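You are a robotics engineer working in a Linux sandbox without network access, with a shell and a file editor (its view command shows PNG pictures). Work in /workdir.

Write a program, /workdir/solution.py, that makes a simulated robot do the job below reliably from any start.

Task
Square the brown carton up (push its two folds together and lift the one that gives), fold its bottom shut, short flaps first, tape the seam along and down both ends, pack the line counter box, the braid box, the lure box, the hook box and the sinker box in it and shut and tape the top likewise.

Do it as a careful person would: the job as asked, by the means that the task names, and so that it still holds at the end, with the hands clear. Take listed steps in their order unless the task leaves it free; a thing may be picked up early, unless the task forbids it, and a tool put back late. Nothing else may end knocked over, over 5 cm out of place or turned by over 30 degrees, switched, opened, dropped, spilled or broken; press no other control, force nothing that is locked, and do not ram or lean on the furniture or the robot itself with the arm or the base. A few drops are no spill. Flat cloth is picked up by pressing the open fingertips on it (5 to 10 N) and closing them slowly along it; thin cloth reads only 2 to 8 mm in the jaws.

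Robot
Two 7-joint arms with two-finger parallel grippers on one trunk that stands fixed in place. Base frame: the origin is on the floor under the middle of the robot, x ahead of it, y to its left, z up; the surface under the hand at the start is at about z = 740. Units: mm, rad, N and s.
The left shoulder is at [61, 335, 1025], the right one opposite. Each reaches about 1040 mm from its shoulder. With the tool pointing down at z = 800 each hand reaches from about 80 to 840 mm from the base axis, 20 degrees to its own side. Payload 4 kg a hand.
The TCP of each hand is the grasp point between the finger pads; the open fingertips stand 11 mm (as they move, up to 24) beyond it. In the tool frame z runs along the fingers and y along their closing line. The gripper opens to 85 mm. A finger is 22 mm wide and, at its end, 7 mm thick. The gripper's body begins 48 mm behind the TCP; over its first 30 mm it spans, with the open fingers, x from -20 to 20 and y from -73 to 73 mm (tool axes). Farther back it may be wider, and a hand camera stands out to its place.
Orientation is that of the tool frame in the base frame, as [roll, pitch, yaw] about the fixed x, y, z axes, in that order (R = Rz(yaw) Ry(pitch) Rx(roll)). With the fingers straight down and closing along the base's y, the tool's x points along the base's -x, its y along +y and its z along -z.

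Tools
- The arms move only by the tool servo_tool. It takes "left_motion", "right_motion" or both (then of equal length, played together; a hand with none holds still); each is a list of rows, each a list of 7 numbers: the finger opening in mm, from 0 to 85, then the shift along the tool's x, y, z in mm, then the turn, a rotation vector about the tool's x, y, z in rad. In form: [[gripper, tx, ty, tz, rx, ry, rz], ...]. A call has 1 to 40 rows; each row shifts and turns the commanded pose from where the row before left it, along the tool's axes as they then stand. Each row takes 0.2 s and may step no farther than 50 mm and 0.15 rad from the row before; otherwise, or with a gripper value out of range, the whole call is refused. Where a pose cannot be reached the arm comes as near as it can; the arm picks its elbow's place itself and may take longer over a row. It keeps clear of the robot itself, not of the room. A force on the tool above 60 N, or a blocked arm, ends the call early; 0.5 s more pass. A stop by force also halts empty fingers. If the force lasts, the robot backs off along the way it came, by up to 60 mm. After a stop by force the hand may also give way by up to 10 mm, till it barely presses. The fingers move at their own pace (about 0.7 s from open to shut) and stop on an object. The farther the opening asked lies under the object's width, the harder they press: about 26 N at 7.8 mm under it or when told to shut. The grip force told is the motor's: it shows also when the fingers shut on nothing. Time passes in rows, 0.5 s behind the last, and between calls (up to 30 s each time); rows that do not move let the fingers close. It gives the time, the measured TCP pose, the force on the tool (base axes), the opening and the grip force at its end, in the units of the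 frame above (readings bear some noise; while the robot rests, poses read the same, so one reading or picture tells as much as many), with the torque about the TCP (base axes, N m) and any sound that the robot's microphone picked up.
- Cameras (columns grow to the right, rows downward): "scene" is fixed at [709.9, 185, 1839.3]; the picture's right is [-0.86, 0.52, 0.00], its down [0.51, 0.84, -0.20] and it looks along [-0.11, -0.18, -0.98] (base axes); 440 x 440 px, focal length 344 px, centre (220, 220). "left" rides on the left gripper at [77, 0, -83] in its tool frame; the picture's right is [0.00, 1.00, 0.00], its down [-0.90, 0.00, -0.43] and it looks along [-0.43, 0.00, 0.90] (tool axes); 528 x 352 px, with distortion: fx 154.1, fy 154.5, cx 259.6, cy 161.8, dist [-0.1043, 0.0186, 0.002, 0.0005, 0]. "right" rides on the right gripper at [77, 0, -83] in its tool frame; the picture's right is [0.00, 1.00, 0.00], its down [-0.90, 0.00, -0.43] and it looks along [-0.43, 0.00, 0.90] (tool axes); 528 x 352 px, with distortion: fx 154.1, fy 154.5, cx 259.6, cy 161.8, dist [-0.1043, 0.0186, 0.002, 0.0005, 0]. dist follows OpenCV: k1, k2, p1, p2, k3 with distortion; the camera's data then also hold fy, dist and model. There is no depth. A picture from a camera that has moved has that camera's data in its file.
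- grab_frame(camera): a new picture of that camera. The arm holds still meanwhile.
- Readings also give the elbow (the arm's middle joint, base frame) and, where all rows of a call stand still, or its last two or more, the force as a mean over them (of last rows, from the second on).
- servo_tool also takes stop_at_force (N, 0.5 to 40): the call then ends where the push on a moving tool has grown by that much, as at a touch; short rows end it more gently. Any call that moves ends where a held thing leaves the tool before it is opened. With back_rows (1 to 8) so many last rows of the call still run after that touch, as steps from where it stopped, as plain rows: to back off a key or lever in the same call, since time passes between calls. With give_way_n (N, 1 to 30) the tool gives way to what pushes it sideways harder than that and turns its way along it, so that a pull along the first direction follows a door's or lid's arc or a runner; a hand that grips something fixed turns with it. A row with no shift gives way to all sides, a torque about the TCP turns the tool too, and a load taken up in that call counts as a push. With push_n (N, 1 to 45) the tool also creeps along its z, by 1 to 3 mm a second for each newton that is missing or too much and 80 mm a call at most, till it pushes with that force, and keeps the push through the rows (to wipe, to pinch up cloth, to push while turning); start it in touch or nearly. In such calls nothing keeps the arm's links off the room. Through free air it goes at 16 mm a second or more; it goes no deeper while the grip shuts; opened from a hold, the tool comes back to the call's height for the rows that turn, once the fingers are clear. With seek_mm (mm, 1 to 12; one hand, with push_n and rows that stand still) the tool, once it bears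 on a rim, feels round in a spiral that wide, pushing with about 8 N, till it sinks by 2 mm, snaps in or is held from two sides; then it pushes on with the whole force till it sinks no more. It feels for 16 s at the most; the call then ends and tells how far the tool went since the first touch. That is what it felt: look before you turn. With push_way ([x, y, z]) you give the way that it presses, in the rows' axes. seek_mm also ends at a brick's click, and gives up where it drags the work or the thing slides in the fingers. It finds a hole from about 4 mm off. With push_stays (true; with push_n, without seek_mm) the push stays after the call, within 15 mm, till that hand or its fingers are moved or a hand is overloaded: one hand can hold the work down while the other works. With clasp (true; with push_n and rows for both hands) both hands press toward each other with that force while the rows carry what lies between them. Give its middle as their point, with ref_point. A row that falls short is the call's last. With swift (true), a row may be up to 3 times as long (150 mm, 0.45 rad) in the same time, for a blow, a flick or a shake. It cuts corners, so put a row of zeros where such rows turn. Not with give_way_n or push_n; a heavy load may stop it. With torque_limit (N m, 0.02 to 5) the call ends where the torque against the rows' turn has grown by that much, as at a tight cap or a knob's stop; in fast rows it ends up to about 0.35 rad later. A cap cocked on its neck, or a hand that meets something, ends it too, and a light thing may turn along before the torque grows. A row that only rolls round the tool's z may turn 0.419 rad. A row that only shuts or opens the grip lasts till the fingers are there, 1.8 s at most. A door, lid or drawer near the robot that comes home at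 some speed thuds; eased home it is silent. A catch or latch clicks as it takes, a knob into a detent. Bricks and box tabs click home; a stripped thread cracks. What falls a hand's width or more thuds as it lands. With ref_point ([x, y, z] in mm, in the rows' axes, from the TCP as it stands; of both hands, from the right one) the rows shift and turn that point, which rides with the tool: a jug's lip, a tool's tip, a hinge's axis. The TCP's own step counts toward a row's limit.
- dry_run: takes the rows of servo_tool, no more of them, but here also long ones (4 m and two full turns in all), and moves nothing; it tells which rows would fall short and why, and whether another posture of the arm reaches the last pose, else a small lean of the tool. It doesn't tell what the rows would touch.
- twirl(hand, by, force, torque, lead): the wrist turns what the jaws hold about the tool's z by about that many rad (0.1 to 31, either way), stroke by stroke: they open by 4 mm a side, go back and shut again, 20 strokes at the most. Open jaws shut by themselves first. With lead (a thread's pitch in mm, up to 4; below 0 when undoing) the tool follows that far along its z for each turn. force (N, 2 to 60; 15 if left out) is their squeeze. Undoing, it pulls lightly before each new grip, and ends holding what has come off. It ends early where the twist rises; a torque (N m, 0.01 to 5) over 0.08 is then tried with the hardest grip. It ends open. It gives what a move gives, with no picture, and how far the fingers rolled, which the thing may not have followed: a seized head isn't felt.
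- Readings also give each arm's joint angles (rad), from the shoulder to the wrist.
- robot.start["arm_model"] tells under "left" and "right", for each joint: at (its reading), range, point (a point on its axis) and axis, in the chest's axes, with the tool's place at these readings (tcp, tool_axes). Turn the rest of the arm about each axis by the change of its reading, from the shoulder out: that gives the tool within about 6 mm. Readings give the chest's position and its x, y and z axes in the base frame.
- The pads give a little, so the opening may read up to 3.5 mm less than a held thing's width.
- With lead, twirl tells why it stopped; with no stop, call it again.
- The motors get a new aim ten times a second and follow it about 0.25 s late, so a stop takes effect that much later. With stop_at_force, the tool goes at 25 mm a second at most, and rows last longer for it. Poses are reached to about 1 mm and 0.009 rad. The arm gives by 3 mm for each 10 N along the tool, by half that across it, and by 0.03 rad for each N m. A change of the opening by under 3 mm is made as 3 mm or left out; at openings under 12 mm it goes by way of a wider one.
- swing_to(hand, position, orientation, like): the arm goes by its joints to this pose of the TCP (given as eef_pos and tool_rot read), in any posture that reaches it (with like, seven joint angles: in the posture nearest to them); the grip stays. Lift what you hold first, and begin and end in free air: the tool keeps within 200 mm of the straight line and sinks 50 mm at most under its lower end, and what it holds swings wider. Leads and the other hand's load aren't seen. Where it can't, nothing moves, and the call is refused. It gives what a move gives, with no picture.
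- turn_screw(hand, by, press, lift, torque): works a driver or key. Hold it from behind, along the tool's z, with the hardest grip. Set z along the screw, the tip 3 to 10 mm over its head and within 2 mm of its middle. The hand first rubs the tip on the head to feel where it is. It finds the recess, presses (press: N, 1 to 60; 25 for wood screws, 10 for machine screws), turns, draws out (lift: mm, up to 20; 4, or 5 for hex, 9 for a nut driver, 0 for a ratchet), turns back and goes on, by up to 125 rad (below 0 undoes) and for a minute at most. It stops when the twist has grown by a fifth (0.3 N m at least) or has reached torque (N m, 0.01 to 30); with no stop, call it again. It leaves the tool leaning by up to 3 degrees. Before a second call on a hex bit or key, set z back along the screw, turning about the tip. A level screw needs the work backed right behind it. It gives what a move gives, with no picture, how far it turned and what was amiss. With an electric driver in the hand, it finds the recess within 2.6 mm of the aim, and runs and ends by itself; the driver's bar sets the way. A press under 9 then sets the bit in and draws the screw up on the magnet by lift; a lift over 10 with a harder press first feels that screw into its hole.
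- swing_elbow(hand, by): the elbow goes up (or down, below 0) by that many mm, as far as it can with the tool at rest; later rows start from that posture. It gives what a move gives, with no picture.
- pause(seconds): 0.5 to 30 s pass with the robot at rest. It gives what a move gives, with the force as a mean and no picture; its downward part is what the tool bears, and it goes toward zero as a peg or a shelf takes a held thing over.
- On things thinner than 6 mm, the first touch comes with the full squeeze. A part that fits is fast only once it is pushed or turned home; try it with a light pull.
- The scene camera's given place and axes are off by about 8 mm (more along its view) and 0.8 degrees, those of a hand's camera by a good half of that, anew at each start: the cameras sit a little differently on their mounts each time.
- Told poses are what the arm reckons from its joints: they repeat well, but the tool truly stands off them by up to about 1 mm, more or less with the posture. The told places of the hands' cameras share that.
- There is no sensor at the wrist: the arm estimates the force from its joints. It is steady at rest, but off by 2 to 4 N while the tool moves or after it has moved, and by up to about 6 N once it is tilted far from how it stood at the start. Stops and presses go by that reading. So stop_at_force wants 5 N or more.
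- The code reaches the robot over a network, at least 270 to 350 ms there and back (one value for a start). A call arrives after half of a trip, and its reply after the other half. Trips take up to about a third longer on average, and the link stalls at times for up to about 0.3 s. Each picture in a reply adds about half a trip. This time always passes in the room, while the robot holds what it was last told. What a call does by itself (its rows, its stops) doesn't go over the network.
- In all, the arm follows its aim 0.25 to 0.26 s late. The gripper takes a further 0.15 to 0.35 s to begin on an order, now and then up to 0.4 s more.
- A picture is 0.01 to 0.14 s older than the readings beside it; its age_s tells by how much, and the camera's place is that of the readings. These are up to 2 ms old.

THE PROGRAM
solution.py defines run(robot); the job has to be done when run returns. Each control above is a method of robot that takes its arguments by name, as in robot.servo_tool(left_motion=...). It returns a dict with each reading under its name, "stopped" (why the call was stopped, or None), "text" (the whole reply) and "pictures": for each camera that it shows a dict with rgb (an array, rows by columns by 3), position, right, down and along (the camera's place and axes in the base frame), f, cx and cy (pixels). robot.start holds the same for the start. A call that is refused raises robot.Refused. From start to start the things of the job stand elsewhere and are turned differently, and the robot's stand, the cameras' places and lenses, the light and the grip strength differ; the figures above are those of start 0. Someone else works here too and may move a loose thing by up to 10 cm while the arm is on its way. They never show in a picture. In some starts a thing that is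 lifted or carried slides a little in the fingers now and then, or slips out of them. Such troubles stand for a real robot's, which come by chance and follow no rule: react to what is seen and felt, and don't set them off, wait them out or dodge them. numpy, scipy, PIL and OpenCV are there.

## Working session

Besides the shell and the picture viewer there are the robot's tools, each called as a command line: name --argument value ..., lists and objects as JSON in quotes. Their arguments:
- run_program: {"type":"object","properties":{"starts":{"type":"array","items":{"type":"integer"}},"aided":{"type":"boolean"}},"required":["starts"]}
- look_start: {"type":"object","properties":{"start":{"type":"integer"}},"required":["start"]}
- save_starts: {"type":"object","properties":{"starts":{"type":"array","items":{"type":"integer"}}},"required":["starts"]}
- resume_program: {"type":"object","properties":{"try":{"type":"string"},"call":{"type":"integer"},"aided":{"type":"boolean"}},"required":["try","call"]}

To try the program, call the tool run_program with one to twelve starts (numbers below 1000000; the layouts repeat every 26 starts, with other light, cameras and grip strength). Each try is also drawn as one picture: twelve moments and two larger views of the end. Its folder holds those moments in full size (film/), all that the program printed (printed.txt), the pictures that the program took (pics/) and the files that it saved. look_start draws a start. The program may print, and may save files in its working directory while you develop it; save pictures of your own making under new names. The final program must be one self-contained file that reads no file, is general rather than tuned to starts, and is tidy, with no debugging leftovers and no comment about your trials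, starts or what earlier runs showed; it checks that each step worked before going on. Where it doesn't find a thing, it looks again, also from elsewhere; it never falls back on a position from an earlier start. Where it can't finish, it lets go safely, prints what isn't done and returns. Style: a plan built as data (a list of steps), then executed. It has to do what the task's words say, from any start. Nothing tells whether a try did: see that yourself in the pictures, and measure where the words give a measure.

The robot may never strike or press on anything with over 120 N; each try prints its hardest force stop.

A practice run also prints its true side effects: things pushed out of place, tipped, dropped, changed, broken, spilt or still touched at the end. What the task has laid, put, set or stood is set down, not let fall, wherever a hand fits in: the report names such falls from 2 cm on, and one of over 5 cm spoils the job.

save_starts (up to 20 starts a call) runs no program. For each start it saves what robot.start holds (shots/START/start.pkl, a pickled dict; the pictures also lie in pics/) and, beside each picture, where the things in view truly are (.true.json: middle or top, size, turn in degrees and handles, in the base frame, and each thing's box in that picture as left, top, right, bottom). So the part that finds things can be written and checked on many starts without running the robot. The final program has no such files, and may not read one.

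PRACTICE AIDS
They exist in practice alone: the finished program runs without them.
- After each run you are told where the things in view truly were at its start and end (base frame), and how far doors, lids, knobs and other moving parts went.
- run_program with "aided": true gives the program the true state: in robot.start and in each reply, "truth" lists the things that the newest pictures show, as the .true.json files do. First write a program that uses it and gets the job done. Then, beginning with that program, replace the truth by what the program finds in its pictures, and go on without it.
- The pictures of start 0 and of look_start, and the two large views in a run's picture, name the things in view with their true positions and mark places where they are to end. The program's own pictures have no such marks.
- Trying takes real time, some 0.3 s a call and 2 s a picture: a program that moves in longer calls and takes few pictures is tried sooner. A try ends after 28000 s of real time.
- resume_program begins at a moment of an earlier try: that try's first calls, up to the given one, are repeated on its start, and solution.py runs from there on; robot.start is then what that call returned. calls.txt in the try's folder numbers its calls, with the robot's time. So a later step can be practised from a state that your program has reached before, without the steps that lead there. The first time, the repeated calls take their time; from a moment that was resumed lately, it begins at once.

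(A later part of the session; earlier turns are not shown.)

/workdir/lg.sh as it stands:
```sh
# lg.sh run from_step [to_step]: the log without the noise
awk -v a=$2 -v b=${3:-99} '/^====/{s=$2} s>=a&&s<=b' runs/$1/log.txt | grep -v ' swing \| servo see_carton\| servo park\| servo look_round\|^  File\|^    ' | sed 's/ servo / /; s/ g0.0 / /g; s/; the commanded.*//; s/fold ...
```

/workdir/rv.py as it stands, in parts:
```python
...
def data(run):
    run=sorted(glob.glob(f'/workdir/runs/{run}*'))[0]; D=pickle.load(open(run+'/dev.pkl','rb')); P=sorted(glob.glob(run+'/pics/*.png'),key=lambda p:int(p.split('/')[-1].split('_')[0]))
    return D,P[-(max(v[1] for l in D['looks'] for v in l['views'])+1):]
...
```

```bash
cd /workdir && cat src/30_things.py src/40_sight.py src/50_job.py
```

```text
# ---------------------------------------------------------------- the things of the job

class Thing:
    """A shape whose state begins with x, y, z, yaw and two tilts, all taken from its anchor."""
    paint = None              # hue, how far it may differ, and the least vividness and brightness
    label = 0.0               # how far white speaks for it
    colour_weights = (0.4, -0.25)   # of its colour on it and beside it, against its edges
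    breadth = 16              # of a patch of its colour
    farthest = 1300           # from the robot's axis
    turns = range(0, 180, 12)  # yaws worth trying
    attitudes = 1             # in how many ways it can come to lie after a fall

    def __init__(self, name, state, spread):
        self.name, self.state, self.spread = name, vec(*state), vec(*spread)
        self.anchor, self.attitude, self.fallen = np.eye(4), 0, False

    def place(self):
        x, y, z, yaw, *tilt = self.state[:6]
        return self.anchor @ upright(x, y, z, yaw) @ pose(rotation=from_rotvec(np.radians([*tilt, 0])))

    def put(self, M):
        """Take it to stand level at this pose."""
        self.anchor, self.state[:6] = np.eye(4), (*M[:3, 3], yaw_of(M), 0, 0)

    def hold(self, M):
        """Take it to be held at this pose."""
        self.anchor, self.state[:6] = M, 0

    def bulk(self):
        return self.blocks()

    def coloured(self):
        return self.blocks()

    def rings(self):
        """Segments of round edges."""
        return np.empty((0, 2, 3))


class Box(Thing):
    label, farthest, attitudes = 0.7, 830, 3

    def __init__(self, name, measures, paint):
        super().__init__(name, (0,) * 6, (20, 20, 0, 20, 0, 0))
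        self.measures, self.paint = vec(*measures), paint
        self.lie(0, TABLE)

    def lie(self, attitude, base):
        """Take it to lie flat, on its side or on its end."""
        self.attitude, self.size = attitude, self.measures[[[0, 1, 2], [0, 2, 1], [1, 2, 0]][attitude]]
        self.state[2] = base + self.size[2] / 2

    def blocks(self):
        return [(self.place(), self.size / 2)]


class Gun(Thing):
    """The tape gun on its side: x runs from the handle to the nose, and the origin is in the roll's middle."""
    paint, breadth, turns = (4, 10, 0.6, 165), 24, range(0, 360, 6)
    ROLLER, HEIGHT = vec(105, -59.5, 0), TABLE + 29

    def __init__(self):
        super().__init__('tape gun', (0, 0, self.HEIGHT, 0, 0, 0), (20, 20, 0, 20, 0, 0))

    def lie(self, attitude, base):
        self.attitude = attitude

    def blocks(self):
        return [block(self.place(), (-188, -62), (-41, -19), (-16, 16))]

    def coloured(self):
        return self.blocks() + [block(self.place(), (-32, 32), (-32, 32), (22, 24))]

    def bulk(self):
        M = self.place()
        return self.blocks() + [block(M, (-54, 54), (-54, 54), (-29, 26)), block(M, (-62, 118), (-72, -20), (-29, 28))]

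    def rings(self):
        around = np.column_stack([cos(np.arange(0, 361, 15)), sin(np.arange(0, 361, 15)), np.zeros(25)])
        circles = [apply(self.place(), around * radius + 24 * Z) for radius in (37, 54)]
        return np.concatenate([np.stack([points[:-1], points[1:]], axis=1) for points in circles])


class Carton(Thing):
    """The carton: x runs along its long walls and z along its tube.

    After the pose its state holds the angle between the walls, then how far the flaps at +x, +y, -x and -y
    are folded, first the four towards +z.  While it lies, the pose is that of the middle of the flat sheet:
    a point that stays in the lower long wall.
    """
    paint, breadth, turns = (36, 4, 0.55, 40), 80, range(-45, 135, 4)
    colour_weights = (0, -0.1)
    BOARD, FLAP = 4, 76
    LENGTH, WIDTH = 220, 150
    HINGE = (47, 51)          # height of the short and the long flaps' hinges over the middle

    def __init__(self):
        super().__init__('carton', (0, 0, TABLE + 4, 0, 0, 0, 2) + (0,) * 8, (20, 20, 0, 20) + (0,) * 11)
        self.lying = True

    @property
    def angle(self):
        return self.state[6]

    @property
    def flaps(self):
        return self.state[7:11]

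    def any_shape(self):
        """The ranges of the angles that may change."""
        return {6: (2, 100)} if self.lying else dict.fromkeys(range(7, 11), (-8, 92))

    def middle(self):
        if not self.lying:
            return self.place()
        return self.place() @ pose(self.WIDTH / 2 * vec(1 - cos(self.angle), 0, sin(self.angle)), turn(X, -90))

    def blocks(self):
        K, across = self.middle(), vec(cos(self.angle), sin(self.angle), 0)
        parts = []
        for side in range(4):
            sign, long = (1 if side < 2 else -1), side % 2
            along, out = (X, Y) if long else (across, np.cross(across, Z))
            half = (self.WIDTH, self.LENGTH)[long] / 2
            centre = sign * (self.WIDTH / 2 * across if long else self.LENGTH / 2 * X)
            wall = K @ pose(centre + sign * out * self.BOARD / 2, frame(Z, sign * out))
            parts.append((wall, vec(self.BOARD / 2, half, self.HINGE[long])))
            for up, folded in ((1, self.state[7 + side]), (-1, self.state[11 + side])):
                hinge = wall @ pose(up * self.HINGE[long] * Z, turn(Y, -up * folded))
                parts.append((hinge @ pose(up * self.FLAP / 2 * Z), vec(self.BOARD / 2, half - 2.5, self.FLAP / 2)))
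        return parts

    def shaft(self):
        """The open carton as a shaft in solid ground, for nothing on a hand can pass outside its flaps."""
        sides = [part for number, part in enumerate(self.blocks()) if number % 3 < 2]
        return self.blocks() + [(M @ pose(70 * X), half + (70, 100, 0)) for M, half in sides]


# ---------------------------------------------------------------- sight

MOUNT_SPREAD = {'scene': vec(6, 6, 12, 0.6, 0.6, 0.6), 'left': vec(3, 3, 5, 0.4, 0.4, 0.4),
                'right': vec(3, 3, 5, 0.4, 0.4, 0.4)}
EDGES = np.array([[np.roll((end, a, b), k) for end in (-1, 1)] for k in range(3) for a in (-1, 1) for b in (-1, 1)])
FACES = np.array([np.roll((a, b, side), k) for k in range(3) for side in (-1, 1)
                  for a in (-0.7, 0, 0.7) for b in (-0.7, 0, 0.7)])


def first_hit(origin, ways, blocks):
    """After how many lengths of each way a ray from the origin first meets a block."""
    first = np.full(len(ways), np.inf)
    for M, half in blocks:
        start, step = (origin - M[:3, 3]) @ M[:3, :3], 1 / (ways @ M[:3, :3] + 1e-12)
        a, b = (-half - start) * step, (half - start) * step
        near, far = np.minimum(a, b).max(1), np.maximum(a, b).min(1)
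        first = np.where((near < far) & (near > 0), np.minimum(first, near), first)
    return first


def sample(image, pixels, how=cv2.INTER_LINEAR):
    """The image's values at pixels; 0 outside it."""
    flat = np.clip(pixels, -9, 9999).astype(np.float32).reshape(-1, 2)
    padded = np.pad(flat, ((0, 256 - len(flat) % 256), (0, 0))).reshape(-1, 256, 2)
    values = cv2.remap(image, padded, None, how).reshape(padded.size // 2, -1)[:len(flat)]
    return values.reshape(pixels.shape[:-1] + image.shape[2:])


def blur(image, sigma):
    return cv2.GaussianBlur(image.astype(np.float32), (0, 0), sigma)


def colour_cast(picture):
    """The tint that the grey things of a picture have in common, as logarithms of red, green and blue."""
    logs = np.log(blur(picture['rgb'], 1.5) + 10).reshape(-1, 3)[::7]
    logs = logs[(logs.max(axis=1) < np.log(250)) & (logs.min(axis=1) > np.log(35))]
    tints, cast = logs - logs.mean(axis=1, keepdims=True), np.zeros(3)
    for reach in (0.15, 0.12, 0.1, 0.08, 0.06, 0.06):
        cast = np.average(tints, axis=0, weights=np.exp(-((tints - cast) ** 2).sum(axis=1) / reach ** 2))
    return cast


def wires(thing):
    """All edges of a thing as segments."""
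    return np.concatenate([apply(M, EDGES * half) for M, half in thing.blocks()] + [thing.rings()])


class View:
    """One picture, with the camera's place and the parts that the arms hide."""

    def __init__(self, camera, picture, cast, mounts, arms):
        self.camera, self.mounts = camera, mounts
        self.told = pose(picture['position'], frame(vec(*picture['along']), vec(*picture['right'])))
        self.focus = vec(picture['f'], picture.get('fy', picture['f']))
        self.centre = vec(picture['cx'], picture['cy']) - 0.5
        self.warp = vec(*picture.get('dist', (0,) * 5))
        self.rgb = blur(picture['rgb'], 0.6)
        red, green, blue = logs = (np.log(blur(self.rgb, 0.6) + 10) - cast).transpose(2, 0, 1)
        self.hue = np.degrees(np.arctan2(3 ** 0.5 * (green - blue), 2 * red - green - blue))
        self.vivid, self.warmth = np.ptp(logs, axis=0), red - blue
        tones = self.rgb @ np.float32([[0.33, 1.2, 0], [0.34, -1.2, 1.2], [0.33, 0, -1.2]])
        light = blur(tones[..., 0], 2)[..., None] + 25
        self.slopes = [cv2.Sobel(tones, -1, *way, scale=1 / 8) / light for way in ((1, 0), (0, 1))]
        rows, columns = np.mgrid[:len(red):4, :len(red[0]):4]
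        depth = first_hit(self.place()[:3, 3], self.rays(np.dstack([columns, rows]) + 1.5).reshape(-1, 3), arms)
        depth = cv2.erode(np.minimum(depth, 9999).reshape(rows.shape).astype(np.float32), np.ones((3, 3)))
        self.free = np.pad(depth.repeat(4, 0).repeat(4, 1)[4:len(red) - 4, 4:len(red[0]) - 4], 4)
        self.ridges = None

    def place(self):
        mount = self.mounts[self.camera]
        return self.told @ pose(mount[:3], from_rotvec(np.radians(mount[3:])))

    def bend(self, flat):
        k1, k2, p1, p2, k3 = self.warp
        x, y = flat[..., 0], flat[..., 1]
        r = x * x + y * y
        gain = 1 + r * (k1 + r * (k2 + r * k3)) + 2 * (p1 * y + p2 * x)
        return np.stack([x * gain + p2 * r, y * gain + p1 * r], axis=-1)

    def pixels(self, points):
        seen = apply(inverse(self.place()), points)
        flat = np.clip(seen[..., :2] / np.maximum(seen[..., 2:], 1), -4, 4)
        return self.centre + self.focus * self.bend(flat)

    def rays(self, pixels):
        flat = bent = (pixels - self.centre) / self.focus
        for _ in range(12):
            flat = flat + 0.7 * np.clip(bent - self.bend(flat), -0.3, 0.3)
        ways = np.concatenate([flat, np.ones_like(flat[..., :1])], axis=-1)
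        return ways / np.linalg.norm(ways, axis=-1, keepdims=True) @ self.place()[:3, :3].T

    def shows(self, points, blocks=()):
        """Which points are in the picture and hidden neither by an arm nor by blocks."""
        eye = self.place()[:3, 3]
        ways = points - eye
        before_arms = sample(self.free, self.pixels(points), cv2.INTER_NEAREST) > np.linalg.norm(ways, axis=-1)
        slim = [(M, half - 0.7) for M, half in blocks]
        return before_arms & (first_hit(eye, ways.reshape(-1, 3), slim) > 1).reshape(before_arms.shape)

    def painted(self, paint, label=0.0):
        """How well each pixel fits a colour, from 0 to 1; white counts as much as label says."""
        hue, spread, vivid, bright = paint
        off = (self.hue - hue + 180) % 360 - 180
        fits = np.clip(1.6 - np.abs(off) / spread, 0, 1) * np.clip(5 * self.vivid / vivid - 4, 0, 1)
        fits *= np.clip(3 * self.rgb.max(axis=2) / bright - 2, 0, 1)
        return np.maximum(fits, label * np.clip((self.rgb.min(axis=2) - 125) / 40, 0, 1)).astype(np.float32)

    def ridge_maps(self):
        """For eight directions, how much more an edge shows near each pixel than around it."""
        if self.ridges is None:
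            steep = [np.linalg.norm(cos(a) * self.slopes[0] + sin(a) * self.slopes[1], axis=-1)
                     for a in np.arange(8) * 22.5]
            clear = [np.maximum(steep[k] - steep[k - 4], 0) for k in range(8)]
            clear = [value / (value + 0.05) for value in clear]
            self.ridges = [blur(value, 1.2) - blur(value, 5) for value in clear]
        return self.ridges

    def edge_spots(self, thing, others=(), spacing=5):
        """Spots on the edges of a thing that should show, as numbers of segments and shares of their length."""
        eye, segments, blocks = self.place()[:3, 3], wires(thing), thing.blocks()
        wanted = []
        for M, half in blocks:
            sides = EDGES.mean(axis=1)
            facing = ((sides * apply(inverse(M), eye) > half) & (sides != 0)).sum(axis=1)
            wanted += list((facing == 1) | ((facing == 2) & (half.min() > 3)))
        wanted = np.r_[wanted, np.ones(len(segments) - len(wanted))] * (np.linalg.norm(np.diff(segments, axis=1)[:, 0], axis=1) > 6)
        length = np.linalg.norm(np.diff(self.pixels(segments), axis=1)[:, 0], axis=1)
        counts = (np.minimum(length / spacing + 0.5, 80 / spacing) * wanted).astype(int)
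        number = np.repeat(np.arange(len(segments)), counts)
        share = np.concatenate([(np.arange(n) + 0.5) / n for n in counts])
        shown = self.shows(along(segments, number, share), blocks + list(others))
        return number[shown], share[shown]

    def normals(self, segments, number, share):
        step = self.pixels(along(segments, number, share + 0.01)) - self.pixels(along(segments, number, share))
        return step[:, ::-1] * (1, -1) / (np.linalg.norm(step, axis=1, keepdims=True) + 1e-9)

    def colour_spots(self, thing, others=()):
        """Points that should show a thing's colour, and points just beside it that should not."""
        blocks, eye = thing.coloured(), self.place()[:3, 3]
        inside = np.concatenate([apply(M, FACES * half) for M, half in blocks])
        beside = outline([(M, half + 8) for M, half in blocks], 5)
        beside = beside[np.isinf(first_hit(eye, beside - eye, [(M, half + 5) for M, half in blocks]))]
        return inside[self.shows(inside, blocks + list(others))], beside[self.shows(beside, others)]

    def nearest_edges(self, pixels, normals, reach):
        """Along each normal: how far off the clearest edge within reach is, and how clear, from 0 to 1."""
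        offsets = np.arange(-reach - 0.5, reach + 0.6, 0.5)
        spots = (pixels[:, None, None] + offsets[:, None, None] * normals[:, None, None]
                 + vec(-1.5, 0, 1.5)[:, None] * (normals[:, ::-1] * (1, -1))[:, None, None])
        steep = np.linalg.norm(sum(sample(slope, spots).mean(axis=2) * normals[:, k, None, None]
                                   for k, slope in enumerate(self.slopes)), axis=-1)
        before, here, after = steep[:, :-2], steep[:, 1:-1], steep[:, 2:]
        clear = here ** 2 / (here ** 2 + 0.03 ** 2) * ((here >= before) & (here > after))
        peak = offsets[1:-1] + 0.25 * (after - before) / np.maximum(2 * here - before - after, 1e-9)
        best = np.arange(len(pixels)), np.argmax(clear * here ** 0.3 * np.exp(-(offsets[1:-1] / reach) ** 2), axis=1)
        return np.clip(peak[best], -reach, reach), clear[best]


def along(segments, number, share):
    return segments[number, 0] + share[:, None] * (segments[number, 1] - segments[number, 0])


def search(thing, views, span, step, turns, others=(), angle=3):
< truncated lines 306-426 >
... np.arange(distances_off[0] - 20, distances_off[1] + 20, 2.0), np.arange(*lengths, 6.0)
    for yaw in range(35, 56):
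        M = upright(*carton.state[:2], TABLE, yaw)
        points = apply(M, np.dstack([*np.meshgrid(lengthwise, side * off), np.zeros((len(off), len(lengthwise)))]))
        bare = distances(points.reshape(-1, 3), carton.blocks()).reshape(points.shape[:2]) > 12
        warm, shown = sample(warmth, view.pixels(points)), view.shows(points) & bare
        drop = sum(np.clip(warm[10 - k:-10 - k] - warm[10 + k:k - 10], -0.2, 0.2) for k in (2, 4, 8))
        shown = shown[2:-18] & shown[18:-2]
        marks = (drop * shown).sum(axis=1) / (shown.sum(axis=1) + 15)
        if marks.max() > best[0]:
            best = marks.max(), M @ upright(0, side * off[10 + marks.argmax()], 0, 90 - 90 * side)
    return best[1]


# ---------------------------------------------------------------- what is known while the job goes on

BOXES = {'line counter box': ((85, 52, 40), (27, 7, 0.8, 150)),
         'braid box': ((75, 52, 36), (120, 45, 0.25, 70)),
         'lure box': ((110, 38, 28), (217, 25, 0.4, 110)),
         'hook box': ((66, 38, 24), (4, 11, 0.5, 175)),
         'sinker box': ((60, 44, 28), (54, 10, 0.6, 150))}
ON_LEGS, ON_BOTTOM = TABLE + 126, TABLE + 52      # height of the carton's middle
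TABLE_TOP = block(np.eye(4), (150, 1500), (-900, 900), (0, TABLE))
OVERHEAD = block(np.eye(4), (-500, 1500), (-900, 900), (1560, 2500))
TRIES = 3


class Job:
    def __init__(self, robot):
        self.robot = robot
        self.mounts = {camera: np.zeros(6) for camera in MOUNT_SPREAD}
        self.casts = {camera: colour_cast(robot.start['pictures'][camera]) for camera in MOUNT_SPREAD}
        self.carton, self.gun = Carton(), Gun()
        self.boxes = {name: Box(name, *looks) for name, looks in BOXES.items()}
        self.packed, self.held = [], {}
        self.grasp, self.first_glimpse = {}, {}      # a grasp is a held thing's pose in the tool frame
        self.edge = self.leaflet = self.box_places = self.gun_home = self.gun_rest = None
        self.arms = Arms(robot, self.obstacles)

    def things(self, *but):
        """Blocks of the things that are in no hand."""
        return [part for thing in (self.carton, self.gun, *self.boxes.values())
                if thing not in but and thing not in self.held.values() for part in thing.bulk()]

    def obstacles(self):
        if self.gun_home is None:
            return [(raised(TABLE_TOP[0], 150), TABLE_TOP[1]), OVERHEAD]
        return self.room() + self.things()

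    def room(self):
        """The table, the overhead camera's space, the sloping leaflet, the wall and the clutter beyond the gun."""
        return [TABLE_TOP, OVERHEAD, block(self.leaflet @ pose(rotation=turn(X, 36)), (0, 700), (0, 300), (-200, 0)),
                block(self.leaflet, (-900, 1200), (260, 500), (0, 1200)),
                block(self.gun_home, (-200, 600), (100, 700), (-30, 60))]

    def contents(self, *but):
        return [part for box in self.packed if box not in but for part in box.blocks()]

    def take(self, *cameras, gain=1):
        """New views; a gain brightens them, for things in the shade."""
        arms = self.arms.body('left') + self.arms.body('right')
        pictures = {camera: self.robot.grab_frame(camera=camera)['pictures'][camera] for camera in cameras or MOUNT_SPREAD}
        return [View(camera, dict(picture, rgb=picture['rgb'] * float(gain)), self.casts[camera], self.mounts, arms)
                for camera, picture in pictures.items()]

    def stand_by(self, target, nearer=0, hands=HANDS):
        """Hands to where their cameras look at a place from either side."""
        for hand in hands:
            eyes = [target + (-130 - nearer - k, (300 - nearer) * SIDE[hand], 330 + k / 3) for k in range(0, 250, 60)]
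            with contextlib.suppress(NoWay):
                self.arms.travel(hand, [self.arms.roomy(hand, [camera_at(eye, target) for eye in eyes])])

    def park(self, hand):
        """A hand out of the other's way, with its camera still on the carton."""
        self.arms.travel(hand, [camera_at(vec(360, 40 + 490 * SIDE[hand], 1130), vec(600, 90, TABLE))])

    def bring_both(self, paths):
        """Bring both hands to the starts of their paths.  If the left arm bars the way, the right one goes first."""
        try:
            self.arms.travel('left', paths['left'], others=paths['right'])
            self.arms.travel('right', paths['right'])
        except NoWay:
            self.park('left')
            self.arms.travel('right', paths['right'], others=paths['left'])
            self.arms.travel('left', paths['left'])

    def sight_carton(self, views, unknown):
        """Fit the carton to pictures; unknown gives the range of each angle that may have changed much."""
        carton, others = self.carton, self.things(self.carton, *self.packed)
        carton.spread[4:] = [0, 0, 5 * (carton.angle > 5 or 6 in unknown)] + [0] * 8 if carton.lying else \
            [0.5, 0.5, 3] + [8] * 4 + [2 * (carton.state[11] < 45)] * 4
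        first, before = carton.state.copy(), carton.middle()
        grids = [(18, 6, range(-6, 7, 3)), (120, 8, range(-32, 33, 4))]
        for attempt in range(5 if unknown else 3):
            carton.state = first.copy()
            if attempt < 2:
                search(carton, views, *grids[attempt], others)
            else:
                carton.state[list(unknown)] = [np.linspace(*ends, 7)[2 * attempt - 3] for ends in unknown.values()]
                find(carton, views, others)
            for _ in range(2 * bool(unknown)):
                if not carton.lying:
                    refine([carton], views, others, (4, 2))
                for k, (low, high) in unknown.items():
                    search(carton, views, 18 * carton.lying, 6, np.arange(low, high + 1, 3) - carton.state[k], others, k)
                search(carton, views, 9, 3, range(-2, 3, 2), others)
            refine([carton], views, others)
            if agreement(carton, views, others)[0] > 0.3:
                for box in self.packed:
                    box.put(carton.middle() @ inverse(before) @ box.place())
                return True
        carton.state = first
        return False

    def see_carton(self, unknown=(), hands=()):
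        """Look at the carton; the named hands are free to go and look.  Gives its middle, level."""
        for attempt in range(TRIES):
            self.stand_by(self.carton.middle()[:3, 3], 70 * attempt, hands)
            if self.sight_carton(self.take(), self.carton.any_shape() if attempt else dict(unknown)):
                return upright(*self.carton.middle()[:3, 3], self.carton.state[3])
        raise Trouble('the carton is not to be seen')

    def sight(self, thing, views):
        """Fit a thing on the table to pictures: near its last place, else anywhere."""
        others, first, attitude = self.things(thing, *self.packed), thing.state.copy(), thing.attitude
        if thing.fallen:
            edges, colour = best_attitude(thing, lambda: find(thing, views, others), [TABLE])
        else:
            search(thing, views, 12, 3, range(-6, 7, 3), others)
            refine([thing], views, others)
            edges, colour = agreement(thing, views, others)
            if edges < 0.5 or colour < 0.15:
                edges, colour = find(thing, views, others)
        if edges < 0.45 or colour < 0.15:
            thing.lie(attitude, TABLE)
            thing.state = first
            return False
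        return True

    def see(self, thing, hands):
        """Look at a thing on the table, if need be from elsewhere too."""
        for attempt in range(TRIES + 1):
            if attempt:
                self.stand_by(thing.place()[:3, 3] * (0.8 if thing is self.gun else 1, 1, 1), 70 * (attempt - 1), hands)
            if self.sight(thing, self.take('scene', *hands)):
                return thing.place()
        raise Trouble('the %s is not to be seen' % thing.name)

    def pick(self, hand, thing):
        """Take note that the jaws have closed on a thing."""
        arms, tool = self.arms, inverse(self.arms.pose(hand))
        self.held[hand], self.grasp[hand], thing.fallen = thing, tool @ thing.place(), False
        arms.load[hand] = [(tool @ M, half) for M, half in thing.bulk()]
        arms.least_width[hand] = (arms.width(hand) + arms.opening[hand]) / 2
        if thing is not self.carton:
            self.first_glimpse[hand] = self.glimpse(hand)

    def glimpse(self, hand):
        """How far off its grasp the hand's camera sees the held thing; None if that is not clear."""
        thing, views = self.held[hand], self.take(hand)
        thing.hold(self.arms.pose(hand) @ self.grasp[hand])
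        usual, thing.spread = thing.spread, vec(8, 3, 6, 1.5, 1.5, 8)
        refine([thing], views, reaches=(12, 9, 6, 4, 3, 2, 1.5))
        thing.spread = usual
        return thing.state.copy() if agreement(thing, views)[0] > 0.55 else None

    def present_grasp(self, hand):
        """The grasp, with what the held thing has slid between the jaws since it was taken."""
        first, now = self.first_glimpse[hand], self.glimpse(hand)
        if first is None or now is None:
            return self.grasp[hand]
        x, _, z, _, _, pitch = now - first
        return self.grasp[hand] @ pose((x, 0, z), turn(Y, pitch))

    def let_go(self, hand, opening, rests):
        """Open a hand.  What it held is taken to rest at the given pose."""
        self.held.pop(hand).put(rests)
        self.arms.load[hand] = ()
        self.arms.grip(**{hand: opening})

    def under(self, hand, height):
        """Where the thing of a hand would come to lie if it dropped straight down."""
        M = self.arms.pose(hand) @ self.grasp[hand]
        return upright(*M[:2, 3], height, yaw_of(M))

    def least_lean(self, hand, make, leans, spare=8):
        """The first of these leans at which the poses made with it are all within reach."""
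        room = [self.arms.chain[hand].spare_reach(*make(lean)) for lean in leans]
        return leans[int(np.argmax(np.minimum(room, spare)))]

    def best_spot(self, height, works, off_boxes):
        """Where the carton best stands: on the table, off the other things, and in reach for the works.

        Each work is a hand and the poses that it has to take, in the carton's frame.
        """
        loose = outline([part for box in self.boxes.values() if box not in self.packed for part in box.blocks()], 5)
        hand = self.gun.place() @ GUN_GRASP
        arm = np.vstack([np.linspace(hand[:3, 3], wrist(hand), 8), np.linspace(wrist(hand), self.arms.chain['left'].shoulder, 14)])
        places = np.array([(x, y, height) for x in range(440, 760, 10) for y in range(-60, 300, 10)], float)
        best = -np.inf, None
        for yaw in range(75, 111, 5):
            R = turn(Z, yaw)

            def outside(points, half):
                out = np.abs((points - places[:, None]) @ R) - half
                return (np.linalg.norm(np.maximum(out, 0), axis=2) + np.minimum(out.max(axis=2), 0)).min(axis=1)

            corners = places[:, None] + np.array([(114 * a, 79 * b, 0) for a in (1, -1) for b in (1, -1)]) @ R.T
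            rooms = [-apply(inverse(self.edge), corners)[..., 1].max(axis=1) + 5,
                     -apply(inverse(self.leaflet), corners)[..., 1].max(axis=1) - 30,
                     outside(loose, (114, 79, 200)) - off_boxes, outside(arm, (114, 79, 60)) - 55]
            for hand, poses in works:
                wrists = places[:, None] + np.array([wrist(M) for M in poses]) @ R.T
                arms = wrists - self.arms.chain[hand].shoulder
                stretch = np.linalg.norm(arms, axis=2)
                elbow = np.arccos(np.clip((stretch - 78600 / stretch) / 628, -1, 1))
                bend = np.arccos((arms * (np.array([M[:3, 2] for M in poses]) @ R.T)).sum(axis=2) / stretch) - elbow
                crossing = 130 + SIDE[hand] * wrists[..., 1]
                rooms += [2 * np.min([720 - stretch, stretch - 290], axis=(0, 2)), np.min([150 * (1.9 - bend), crossing], axis=(0, 2))]
            marks = sum(np.minimum(room, 25) + 3 * np.minimum(room, 0) for room in rooms)
            marks -= abs(yaw - 90) / 4 + np.linalg.norm(places[:, :2] - (580, 100), axis=1) / 50
            if marks.max() > best[0]:
                self.dbg = np.array(rooms)[:, marks.argmax()]
                best = marks.max(), pose(places[marks.argmax()], R)
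        return best[1]


def find_flat(job, views):
    """Find the flat carton in the scene picture, then in those of the hands, whose nearer cameras tell its place better."""
    carton = job.carton
    for mount in job.mounts.values():
        mount[:] = 0
    find(carton, views[:1])
    seen_from_above = carton.state[:3].copy()
    search(carton, views[1:], 40, 4, range(-4, 5, 2))
    refine([carton], views[1:])
    job.mounts['scene'][:3] = (carton.state[:3] - seen_from_above) @ views[0].told[:3, :3]
    refine([carton], views, reaches=(7, 5, 4, 3, 2), mounts=job.mounts)
    return agreement(carton, views)[0] > 0.4


def look_round(job):
    """Find everything, and from several sides, which also tells how the cameras sit on their mounts."""
    carton, gun, arms = job.carton, job.gun, job.arms
    for attempt in range(TRIES):
        job.stand_by(vec(600, 60, TABLE + 40), 70 * attempt)
        views = job.take()
        if find_flat(job, views):
            break
    else:
        raise Trouble('the flat carton is not to be seen')
    middle, near = apply(carton.place(), [(0, 0, 0), (-230, -60, 0)])
    sights = {'left': [(vec(640, 330, 1090), vec(1000, 120, TABLE), Z), (middle + (-40, 30, 330), middle, X),
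                       (middle + (-100, 20, 280), middle - 30 * X, Y)],
              'right': [(near + (20, -30, 330), near, X), (near + (0, -60, 270), near + 40 * X, -Y)]}
    for hand in HANDS:
        back = arms.aim[hand]
        for place, target, up in sights[hand]:
            arms.travel(hand, [camera_at(place, target, up)])
            views += job.take(hand)
        arms.travel(hand, [back])
    refine([carton], views, reaches=(6, 4, 3, 2, 1.5), mounts=job.mounts)
    found = [carton]
    for thing in (gun, *job.boxes.values()):
        if find(thing, views, [part for other in found for part in other.bulk()])[0] > 0.4:
            found.append(thing)
    for _ in range(2):
        refine(found, views, mounts=job.mounts)
    job.edge = border(views[0], carton, 1, (-280, 450), (60, 330))
    job.leaflet = border(views[0], carton, -1, (-130, 130), (130, 480))
    for thing in (gun, *job.boxes.values()):
        if thing not in found:
            thing.state[:2] = (900, 100) if thing is gun else near[:2]
            job.see(thing, HANDS)
    job.leaflet = job.leaflet @ pose((apply(inverse(job.leaflet), gun.place()[:3, 3])[0] + 130, 0, 0))
    job.gun_home, job.box_places = gun.place(), [box.place()[:2, 3] for box in job.boxes.values()]
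```

```bash
cd /workdir && sed -n '/^def search/,$p' src/40_sight.py; cat src/80_pack.py
```

```text
def search(thing, views, span, step, turns, others=(), angle=3):
    """Shift a thing on a grid, and change one of its angles, to where its edges and its colour show best."""
    line = np.arange(-span, span + 0.1, step)
    grid = np.array([(x, y, 0) for x in line for y in line])
    shifts = (grid @ thing.anchor[:3, :3].T)[:, None]
    colours = [view.painted(thing.paint, thing.label) for view in views]
    first, best = thing.state.copy(), (-np.inf, None)
    for turned in turns:
        thing.state[angle] = first[angle] + turned
        segments, marks = wires(thing), np.zeros(len(shifts))
        for view, colour in zip(views, colours):
            number, share = view.edge_spots(thing, others, 6)
            normals, points = view.normals(segments, number, share), along(segments, number, share)
            direction = np.round(np.degrees(np.arctan2(normals[:, 1], normals[:, 0])) / 22.5).astype(int) % 8
            pixels = view.pixels(points + shifts)
            marks += sum((sample(ridge, pixels[:, direction == k]) - 0.07).sum(axis=1) for k, ridge in enumerate(view.ridge_maps()))
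            for weight, spots in zip(thing.colour_weights, view.colour_spots(thing, others)):
                marks += weight * sample(colour, view.pixels(spots + shifts)).sum(axis=1)
        if marks.max() > best[0]:
            best = marks.max(), thing.state + np.pad(grid[marks.argmax()], (0, len(first) - 3))
    thing.state = best[1]


def refine(things, views, others=(), reaches=(4, 3, 2, 1.5, 1.5), mounts=None):
    """Fit the states of things, and with mounts the cameras' too, to the edges in the pictures."""
    unknowns = [(thing.state, k, spread) for thing in things for k, spread in enumerate(thing.spread) if spread]
    unknowns += [(mounts[name], k, spread) for name in mounts or () for k, spread in enumerate(MOUNT_SPREAD[name])]
    spreads = np.array([spread for _, _, spread in unknowns])
    expected = np.array([values[k] for values, k, _ in unknowns])
    expected[len(unknowns) - 6 * len(mounts or ()):] = 0
    for reach in reaches:
        sights, aims, weights = [], [], []
        for thing in things:
            segments = wires(thing)
            rest = list(others) + [part for other in things if other is not thing for part in other.blocks()]
            for view in views:
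                spots = view.edge_spots(thing, rest)
                normals, pixels = view.normals(segments, *spots), view.pixels(along(segments, *spots))
                offsets, clear = view.nearest_edges(pixels, normals, reach)
                sights.append((thing, view, spots, normals))
                aims.append((pixels * normals).sum(axis=1) + offsets)
                weights.append(clear)

        def across():
            segments = {thing: wires(thing) for thing in things}
            return np.concatenate([(view.pixels(along(segments[thing], *spots)) * normals).sum(axis=1)
                                   for thing, view, spots, normals in sights])

        now, slopes = across(), []
        for values, k, spread in unknowns:
            values[k] += 0.01 * spread
            slopes.append((across() - now) / 0.01)
            values[k] -= 0.01 * spread
        J, misses, step = np.array(slopes).T, np.concatenate(aims) - now, np.zeros(len(unknowns))
        strayed = (np.array([values[k] for values, k, _ in unknowns]) - expected) / spreads
        for _ in range(5):
            weight = np.concatenate(weights) / (1 + ((misses - J @ step) / (0.3 * reach)) ** 2)
            step = np.linalg.solve(J.T @ (J * weight[:, None]) + np.eye(len(step)), J.T @ (weight * misses) - strayed)
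        for (values, k, spread), change in zip(unknowns, step):
            values[k] += change * spread


def agreement(thing, views, others=()):
    """The share of a thing's edges that the pictures bear out, and how much its colour stands out there."""
    segments, edges, colours = wires(thing), [np.zeros(6)], ([np.zeros(2)], [np.zeros(2)])
    for view in views:
        spots = view.edge_spots(thing, others)
        offsets, clear = view.nearest_edges(view.pixels(along(segments, *spots)), view.normals(segments, *spots), 2.5)
        edges.append(clear * np.exp(-offsets ** 2))
        colour = view.painted(thing.paint, thing.label)
        for values, spots in zip(colours, view.colour_spots(thing, others)):
            values.append(sample(colour, view.pixels(spots)))
    return np.concatenate(edges).mean(), np.concatenate(colours[0]).mean() - np.concatenate(colours[1]).mean()


def patches(thing, views, others=()):
    """Places on the table at which the pictures show most of a thing's colour, the likeliest first."""
    x, y = np.mgrid[150:1250:6.0, -550:750:6.0]
    points = np.dstack([x, y, np.full_like(x, thing.state[2] + 8)])
    shown = [view.shows(points, others) & (np.hypot(x, y) < thing.farthest) for view in views]
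    colour = sum(sample(view.painted(thing.paint), view.pixels(points)) * mask for view, mask in zip(views, shown))
    colour = colour / (sum(shown) + 0.5)
    heat = blur(colour, thing.breadth / 6) - blur(colour, thing.breadth / 2)
    heat *= distances(points.reshape(-1, 3) * (1, 1, 0) + TABLE * Z, others).reshape(x.shape) > 15
    peaks = (heat == cv2.dilate(heat, np.ones((9, 9)))) & (heat > max(0.01, 0.15 * heat.max()))
    return points[peaks][np.argsort(-heat[peaks])][:6, :2]


def find(thing, views, others=()):
    """Look for a thing all over the table; gives the agreement at the best place."""
    first = thing.state.copy()
    best = (0, 0), first
    for patch in patches(thing, views, others):
        thing.state = np.r_[patch, first[2], 0, first[4:]]
        search(thing, views, 56, 8, thing.turns, others)
        search(thing, views, 9, 3, range(-6, 7, 2), others)
        refine([thing], views, others)
        marks = agreement(thing, views, others)
        if sum(marks) > sum(best[0]):
            best = marks, thing.state
        if marks[0] > 0.55 and marks[1] > 0.45:
            break
    thing.state = best[1]
    return best[0]


def best_attitude(thing, fit, bases):
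    """Fit a thing that fell in each way in which it may lie on these heights; gives the agreement of the best."""
    first, fits = thing.state.copy(), []
    for attitude, base in itertools.product(range(thing.attitudes), bases):
        thing.state = first.copy()
        thing.lie(attitude, base)
        fits.append((fit(), attitude, base, thing.state))
    marks, attitude, base, thing.state = max(fits, key=lambda entry: 2 * entry[0][0] + entry[0][1])
    thing.lie(attitude, base)
    return marks


def border(view, carton, side, lengths, distances_off):
    """Where the wood of the table ends on one side of the flat carton: a frame whose y points off the wood."""
    warmth, best = np.minimum(view.warmth, 0.4), (-1, None)
    off, lengthwise = np.arange(distances_off[0] - 20, distances_off[1] + 20, 2.0), np.arange(*lengths, 6.0)
    for yaw in range(35, 56):
        M = upright(*carton.state[:2], TABLE, yaw)
        points = apply(M, np.dstack([*np.meshgrid(lengthwise, side * off), np.zeros((len(off), len(lengthwise)))]))
        bare = distances(points.reshape(-1, 3), carton.blocks()).reshape(points.shape[:2]) > 12
        warm, shown = sample(warmth, view.pixels(points)), view.shows(points) & bare
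        drop = sum(np.clip(warm[10 - k:-10 - k] - warm[10 + k:k - 10], -0.2, 0.2) for k in (2, 4, 8))
        shown = shown[2:-18] & shown[18:-2]
        marks = (drop * shown).sum(axis=1) / (shown.sum(axis=1) + 15)
        if marks.max() > best[0]:
            best = marks.max(), M @ upright(0, side * off[10 + marks.argmax()], 0, 90 - 90 * side)
    return best[1]


# ---------------------------------------------------------------- packing

FLOOR = TABLE + 8
SPARE_SLOTS = [(x, side) for x in (60, -60, 0, -15, 15, 70, -70, -35, 35) for side in (1, -1)]


def over_the_flaps(M):
    """The hand's pose raised till what it holds clears the carton's open flaps."""
    return raised(M, ON_BOTTOM + 180 - M[2, 3])


def box_grasp(box, lean, facing, off=0):
    """The hand's pose on a box, from above and closing across it."""
    height = box.size[2] / 2
    return pose((off, 0, max(height + 3, 34 - height)), frame(vec(sin(lean), 0, -cos(lean)), facing * X))


def room_to_take(job, box, M):
    return distances(apply(M, hand_points(box.size[1] + 16)), job.things(box) + job.room()).min()


def slot_pose(job, box, x, y, tilt):
    """A tilted box in the carton with its lowest edge just over the floor, or over the box that lies there."""
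    W = job.carton.middle()
    below = first_hit(apply(W, (x, y, 100)), -Z[None], job.contents())[0]
    base = max(100 - below, FLOOR - ON_BOTTOM)
    return W @ pose((x, y, base + 3 + box.size[1] / 2 * abs(sin(tilt))), turn(X, tilt)) @ pose((0, 0, box.size[2] / 2))


def laid_flat(box, goal):
    """Where a box comes to lie that is let go at a goal."""
    lowest = outline([(goal, box.size / 2)], 2)[:, 2].min()
    return upright(*goal[:2, 3], lowest - 3 + box.size[2] / 2, yaw_of(goal))


def under_the_flaps(job, box, goal):
    """Whether a box at this goal leaves the flaps room to be folded."""
    laid = [(laid_flat(box, goal), box.size / 2)]
    return outline(laid, 2)[:, 2].max() < ON_BOTTOM + 30 + 12 * (box.attitude == 2) and \
        min(farthest_fold(job, side, laid) for side in (1, -1)) > 108


def ways_in(job, box, x, side):
    """Marks, grasps and goals with which a box goes into a slot.

    The hand is nearly as wide as the carton, so it has to tilt to bring the box near the long wall on that side.
    """
    inside, ways = job.carton.shaft() + job.contents(), []
    for tilt in (15, 11, 7, 3):
        goals = [slot_pose(job, box, x, side * (y + 1.3 * tilt), side * tilt) for y in range(0, 15, 2)]
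        goals = [goal for goal in goals if under_the_flaps(job, box, goal)]
        holds = itertools.product(range(-20, 21, 5), (1, -1), {0, -12 * np.sign(round(x / 60))})
        for lean, facing, off in holds if goals else ():
            grasp = box_grasp(box, lean, facing, off)
            shape = np.vstack([apply(grasp, hand_points(box.size[1] + 7)), outline([(pose(3 * Z), box.size / 2)], 9)])
            rooms = distances(np.vstack([apply(M, shape) for M in goals]), inside).reshape(len(goals), -1).min(axis=1)
            if rooms.max() > 0:
                ways.append((3 * min(rooms.max(), 5) + tilt - abs(lean) / 10 - abs(off) / 6, grasp, goals[rooms.argmax()]))
    return ways


def packing_way(job, box, ways):
    """The best of these ways in for which a hand can take the box, or None: hand, the box's turn, grasp and goal."""
    chains, whole = job.arms.chain, []
    for (mark, grasp, goal), turned in itertools.product(ways, (0, 180)):
        taken = box.place() @ upright(0, 0, 0, turned) @ grasp
        free = room_to_take(job, box, taken)
        path = [raised(taken, 90), taken, raised(taken, 90), over_the_flaps(goal @ grasp), goal @ grasp]
        for hand in HANDS:
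            reach = chains[hand].spare_reach(*path)
            if free > -6 and reach > 0:
                whole.append((mark + 2 * min(free, 8) + min(reach, 30) / 3, path, (hand, turned, grasp, goal)))
    whole.sort(key=lambda way: -way[0])
    return next((way for _, path, way in whole[:12] if chains[way[0]].postures(path, job.arms.joints(way[0]))), None)


def take_box(job, box, hand, turned, grasp, later):
    """Take a box off the table; False if it was not where it had been seen or the jaws did not get it."""
    arms, before, width = job.arms, box.place(), box.size[1]
    taken = before @ upright(0, 0, 0, turned) @ grasp
    job.park(OTHER[hand])
    arms.opening[hand] = width + 16
    arms.travel(hand, [raised(taken, 90), taken, raised(taken, 90)], later)
    if max(apart(job.see(box, [hand]), before)) > 10 or box.size[1] != width:
        return False
    taken = box.place() @ upright(0, 0, 0, turned) @ grasp
    arms.move(**{hand: raised(taken, 35)}, speed=100)
    if arms.go(**{hand: taken}, speed=25, rest=1, guard=12):
        arms.grip(**{hand: width - 4})
        if abs(arms.width(hand) - width + 0.5) < 2:
            box.put(arms.pose(hand) @ inverse(grasp))
            job.pick(hand, box)
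            arms.move(**{hand: raised(taken, 90)}, speed=100)
            return True
        arms.grip(**{hand: width + 16})
    arms.move(**{hand: raised(taken, 90)})
    return False


def hand_over(job, box):
    """Set a box that neither hand can bring to its slot down in a free place that both reach."""
    arms, here = job.arms, box.place()

    def room(hand, M):
        return min(room_to_take(job, box, M), arms.chain[hand].spare_reach(M, raised(M, 90)) / 2, 25)

    hand, grasp = max(((hand, box_grasp(box, lean, facing)) for hand in HANDS for lean in (0, -20, 20) for facing in (1, -1)),
                      key=lambda way: room(way[0], here @ way[1]))
    spots = [upright(*(a + b) / 2, here[2, 3], yaw_of(here) + turned) for turned in (0, -45, 45, 90)
             for a, b in itertools.combinations_with_replacement(job.box_places, 2)]
    spot = max(spots, key=lambda M: min(room(hand, M @ grasp), room(OTHER[hand], M @ box_grasp(box, 0, 1))))
    if take_box(job, box, hand, 0, grasp, [raised(spot @ grasp, 90), spot @ grasp]):
        arms.travel(hand, [raised(spot @ grasp, 90), spot @ grasp])
        arms.go(**{hand: raised(spot @ grasp, 1)}, speed=25, rest=1, guard=12)
        job.let_go(hand, box.size[1] + 16, spot)
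        arms.move(**{hand: raised(arms.aim[hand], 90)})


def set_box_in(job, box, hand, goal):
    """Carry the held box over the carton, lower it into its slot and let go."""
    arms, slot = job.arms, inverse(job.carton.middle()) @ goal
    planned = goal @ inverse(job.grasp[hand])
    arms.travel(hand, [over_the_flaps(planned), planned])
    for aside in (0, 4, -4, 0):
        job.see_carton()
        goal = job.carton.middle() @ pose(aside * Y) @ slot
        slid = apply(inverse(job.grasp[hand]), job.present_grasp(hand)[:3, 3])
        planned = goal @ pose(-slid * (np.abs(slid) > 6)) @ inverse(job.grasp[hand])
        arms.move(**{hand: [over_the_flaps(planned), raised(planned, 70)]}, speed=80)
        arms.go(**{hand: planned}, speed=25, rest=1, guard=12)
        if arms.pose(hand)[2, 3] < planned[2, 3] + 12:
            break
        arms.move(**{hand: over_the_flaps(planned)}, speed=80)
    else:
        raise Trouble('the %s does not go down into the carton' % box.name)
    job.let_go(hand, box.size[1] + 7, laid_flat(box, goal))
    arms.move(**{hand: over_the_flaps(arms.aim[hand])}, speed=100)


def see_inside(job, box, hand):
    """Fit a box in the carton to what a hand's camera sees from above; False if it is not seen there."""
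    job.see_carton()
    views, W, first, attitude = job.take(hand, gain=2.5), job.carton.middle(), box.state.copy(), box.attitude
    others = job.carton.blocks() + job.contents(box)

    def fit(span, step, turns):
        search(box, views, span, step, turns, others)
        refine([box], views, others)
        inside = (np.abs(apply(inverse(W), box.place()[:3, 3])[:2]) < (100, 65)).all()
        return np.array(agreement(box, views, others)) * inside

    if not box.fallen and (fit(21, 3, range(-12, 13, 4)) > (0.4, 0.1)).all():
        return True
    box.state[:2] = W[:2, 3]
    bases = {FLOOR, *(round(M[2, 3] + half[2]) for M, half in job.contents(box))}
    edges, colour = best_attitude(box, lambda: fit(102, 6, range(0, 180, 10)), bases)
    if edges + colour > 0.55 and colour > 0.12:
        box.fallen = False
        return True
    box.lie(attitude, FLOOR)
    box.state = first
    return False


def sweep(job, box):
    """Push a box in the carton against the far wall, to make room for the next row.

    The shut fingers go down beside it and open.  The hand's other side then bears on the carton, which stays put.
    """
    arms = job.arms
    for attempt in range(TRIES):
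        corners = apply(inverse(job.carton.middle()), outline(box.blocks(), 2))
        x, side = np.clip(corners[:, 0].mean(), -42, 42), corners[:, 1].max()
        if side < -17 or side > 25:
            return
        R, y = frame(-Z, -np.sign(x) * X), max(side + 16 + 4 * attempt, 6)
        beside = hand_at(vec(x, y, -22), turn(X, (y - 6) / 1.8) @ R, (0, 0, 24))
        way = [pose((x, 0, 172), turn(X, -20) @ R), pose((x, 0, 90), turn(X, -4) @ R), raised(beside, 35), beside,
               hand_at(vec(x, 6, -22), R, (0, 0, 24))]
        hand = max(HANDS, key=lambda hand: arms.chain[hand].spare_reach(*job.carton.middle() @ way))
        job.park(OTHER[hand])
        arms.opening[hand] = 0
        arms.travel(hand, list(job.carton.middle() @ way))
        job.see_carton()
        way = list(job.carton.middle() @ way)
        arms.move(**{hand: way[:3]}, speed=80)
        if arms.go(**{hand: way[3:]}, speed=25, guard=12):
            for opening in (14, 28, 42, 0):
                arms.grip(**{hand: opening})
            box.put(pose((-23 - side) * job.carton.middle()[:3, 1]) @ box.place())
        arms.move(**{hand: way[2::-1]}, speed=100)
        see_inside(job, box, hand)


def look_in(job, box):
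    """Look for a box in the carton from straight above."""
    arms, W = job.arms, job.carton.middle()
    eyes = {hand: W @ camera_at(vec(-20 * SIDE[hand], 0, 300), vec(0, 0, -40), -SIDE[hand] * X) for hand in HANDS}
    hand = max(HANDS, key=lambda hand: arms.chain[hand].spare_reach(eyes[hand]))
    job.park(OTHER[hand])
    arms.opening[hand] = 85
    arms.travel(hand, [eyes[hand]])
    return see_inside(job, box, hand)


def fell_in(job, box, hand):
    """After a box has slipped out of a hand: whether it has fallen into the carton."""
    job.let_go(hand, box.size[1] + 7, job.under(hand, TABLE + box.size[2] / 2))
    box.fallen = True
    job.arms.go(**{hand: over_the_flaps(job.arms.aim[hand])}, speed=100)
    job.see_carton(hands=HANDS)
    return not job.sight(box, job.take()) and look_in(job, box)


def pack(job, name, slot):
    """Pack a box in its slot, or if that is not free in another one."""
    box, handed_over = job.boxes[name], False
    slots = [(slot[0] + shift, slot[1]) for shift in (0, 6, -6, 12, -12)] + SPARE_SLOTS
    for _ in range(3 * TRIES):
        if box in job.packed:
            return sweep(job, box) if slot[1] < 0 else None
        job.see_carton()
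        job.see(box, HANDS)
        free = itertools.islice(filter(None, (ways_in(job, box, *slot) for slot in slots)), None if handed_over else 2)
        way = next(filter(None, (packing_way(job, box, ways) for ways in free)), None)
        try:
            if way is None:
                handed_over = True
                hand_over(job, box)
                continue
            hand, turned, grasp, goal = way
            if take_box(job, box, hand, turned, grasp, [over_the_flaps(goal @ grasp), goal @ grasp]):
                set_box_in(job, box, hand, goal)
                job.packed.append(box)
                if not see_inside(job, box, hand) and not look_in(job, box):
                    print('The %s was set down in the carton, but does not show there.' % name)
        except Lost:
            if fell_in(job, box, *job.held):
                job.packed.append(box)
    raise Trouble('the %s cannot be packed' % name)


def clear_hands(job):
    job.arms.grip(left=85, right=85)
    for hand in HANDS:
        job.park(hand)
```

```bash
cd /workdir && bash lg.sh 053_start129 9 12 | cut -c1-170 | grep -v "dry row" | grep "take_box\|SEE .* box\|====" | head -60; python - <<'E'
from rv import *
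D,P=data('053_start129')
for k,l in enumerate(D['looks']):
    t=l['truth'].get('sinker box')
    if t: 
        s=(np.round(t['centre']).tolist(),t['yaw'],t.get('tilt'))
        if s!=globals().get('last'): print(k,l['step'],s)
        last=s
E
```

```text
==== 9 pack the line counter box
  SEE line counter box #44  0s a69 54 [ 631.6 -112.3   27.1] err [ 0.4 -0.5  0.   0.1  0. ]
311 755s take_box R 632 -112 873 F -1 2 -1 g67.9  
  SEE line counter box #45  0s a82 37 [ 631.7 -112.6   27.5] err [ 0.3 -0.8  0.   0.5  0. ]
314 758s take_box R 631 -112 818 F -1 1 -2 g67.9  
315 761s take_box R 631 -112 782 F -1 -1 0 g67.9  
316 763s take_box R 631 -112 783 F -1 -0 -1 g51.6  
  SEE held #46 line counter box [-0.8 -0.4 -1.  -0.1  0.1  0.6] 84 26 [-0.1  0.4 -0.3]
318 766s take_box R 631 -112 874 F -1 2 -4 g51.6  
  SEE held #48 line counter box [-0.9  0.8 -0.3 -0.3 -0.1  0.3] 80 57 [ 0.   0.3 -0.9]
  SEE inside #50 line counter box True 69 70 at -47 -21 -24 -3 err [ 0.7  0.7  1.2  0.2  0. ]
  SEE inside #53 line counter box True 74 45 at -45 -49 -24 0 err [ 0.5  0.2  1.8  0.   0. ]
==== 10 pack the braid box
  SEE braid box #55  0s a70 70 [ 532.7    2.3   70.6] err [-0.4 -0.9  0.  -0.4  0. ]
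364 849s take_box L 529 -9 870 F 2 -1 2 g67.9  
  SEE braid box #56  0s a80 77 [ 532.7    3.1   70.6] err [ 0.3 -0.6  0.  -0.4  0. ]
367 852s take_box L 528 -9 814 F 2 -2 1 g67.9  
368 855s take_box L 528 -8 780 F 2 -2 1 g67.9  
369 858s take_box L 528 -8 780 F 2 -1 2 g51.6  
  SEE held #57 braid box [ 1.6  0.  -2.  -0.1  0.1 -1.1] 82 68 [ 0.2  0.3 -1. ]
371 860s take_box L 529 -8 870 F 2 -1 -1 g51.6  
  SEE held #59 braid box [ 0.7  0.3 -3.8  0.1 -0.2  4.6] 72 64 [-0.4  0.8 -3. ]
  SEE inside #61 braid box True 69 60 at 47 -18 -27 1 err [-1.   0.   0.   0.4  0. ]
  SEE inside #64 braid box True 51 55 at 49 -58 -27 -1 err [ 0.6 -7.3 -0.  -1.2  0. ]
==== 11 pack the lure box
  SEE lure box #66  0s a71 61 [461.  -87.1 122.5] err [-1.   0.6  0.   0.5  0. ]
  SEE lure box #67  0s a83 63 [462.3 -85.6 121.9] err [-0.4 -1.3  0.  -0.1  0. ]
418 933s take_box L 462 -85 809 F 2 -1 1 g54.0  
419 936s take_box L 462 -86 774 F 2 -0 1 g54.0  
420 938s take_box L 462 -86 774 F 1 -0 1 g37.7  
  SEE held #68 lure box [-1.1 -1.5 -0.1 -0.3 -0.   0.7] 83 31 [-0.2 -0.1  0.3]
422 940s take_box L 462 -85 864 F 2 -2 0 g37.7  
  SEE held #70 lure box [-0.5 -1.1  0.2 -0.2  0.1  0.2] 79 65 [ 0.1  0.8 -0.6]
  SEE inside #72 lure box True 70 50 at -37 19 -30 0 err [ 0.4 -1.5  0.9  0.4  0. ]
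==== 12 pack the hook box
  SEE hook box #74  0s a64 47 [ 371.1   13.   146.9] err [-0.6  0.8  0.  -1.1  0. ]
446 975s take_box L 382 7 864 F 1 -1 2 g54.0  
  SEE hook box #75  0s a77 47 [ 371.    13.7  147.8] err [-0.1  0.3  0.  -0.2  0. ]
449 978s take_box L 381 8 809 F -1 -2 1 g54.0  
450 981s take_box L 381 8 774 F 1 -1 1 g54.0  
451 983s take_box L 381 8 774 F 1 -1 1 g37.7  
  SEE held #76 hook box [ 0.7  0.  -0.6 -0.  -0.  -1.9] 76 57 [ 0.  -0.6  0. ]
453 985s take_box L 382 8 864 F 2 -2 0 g37.7  
  SEE held #78 hook box [-0.1 -0.1  0.2 -0.   0.1  1.8] 65 63 [ 0.2  0.5 -0.5]
  SEE inside #80 hook box True 69 59 at 60 24 -32 -1 err [-0.6 -1.1  0.7  0.1  0. ]
0 0 ([424.0, 75.0, 754.0], -163.0, 0)
11 3 ([440.0, 65.0, 770.0], -7.0, 90)
```

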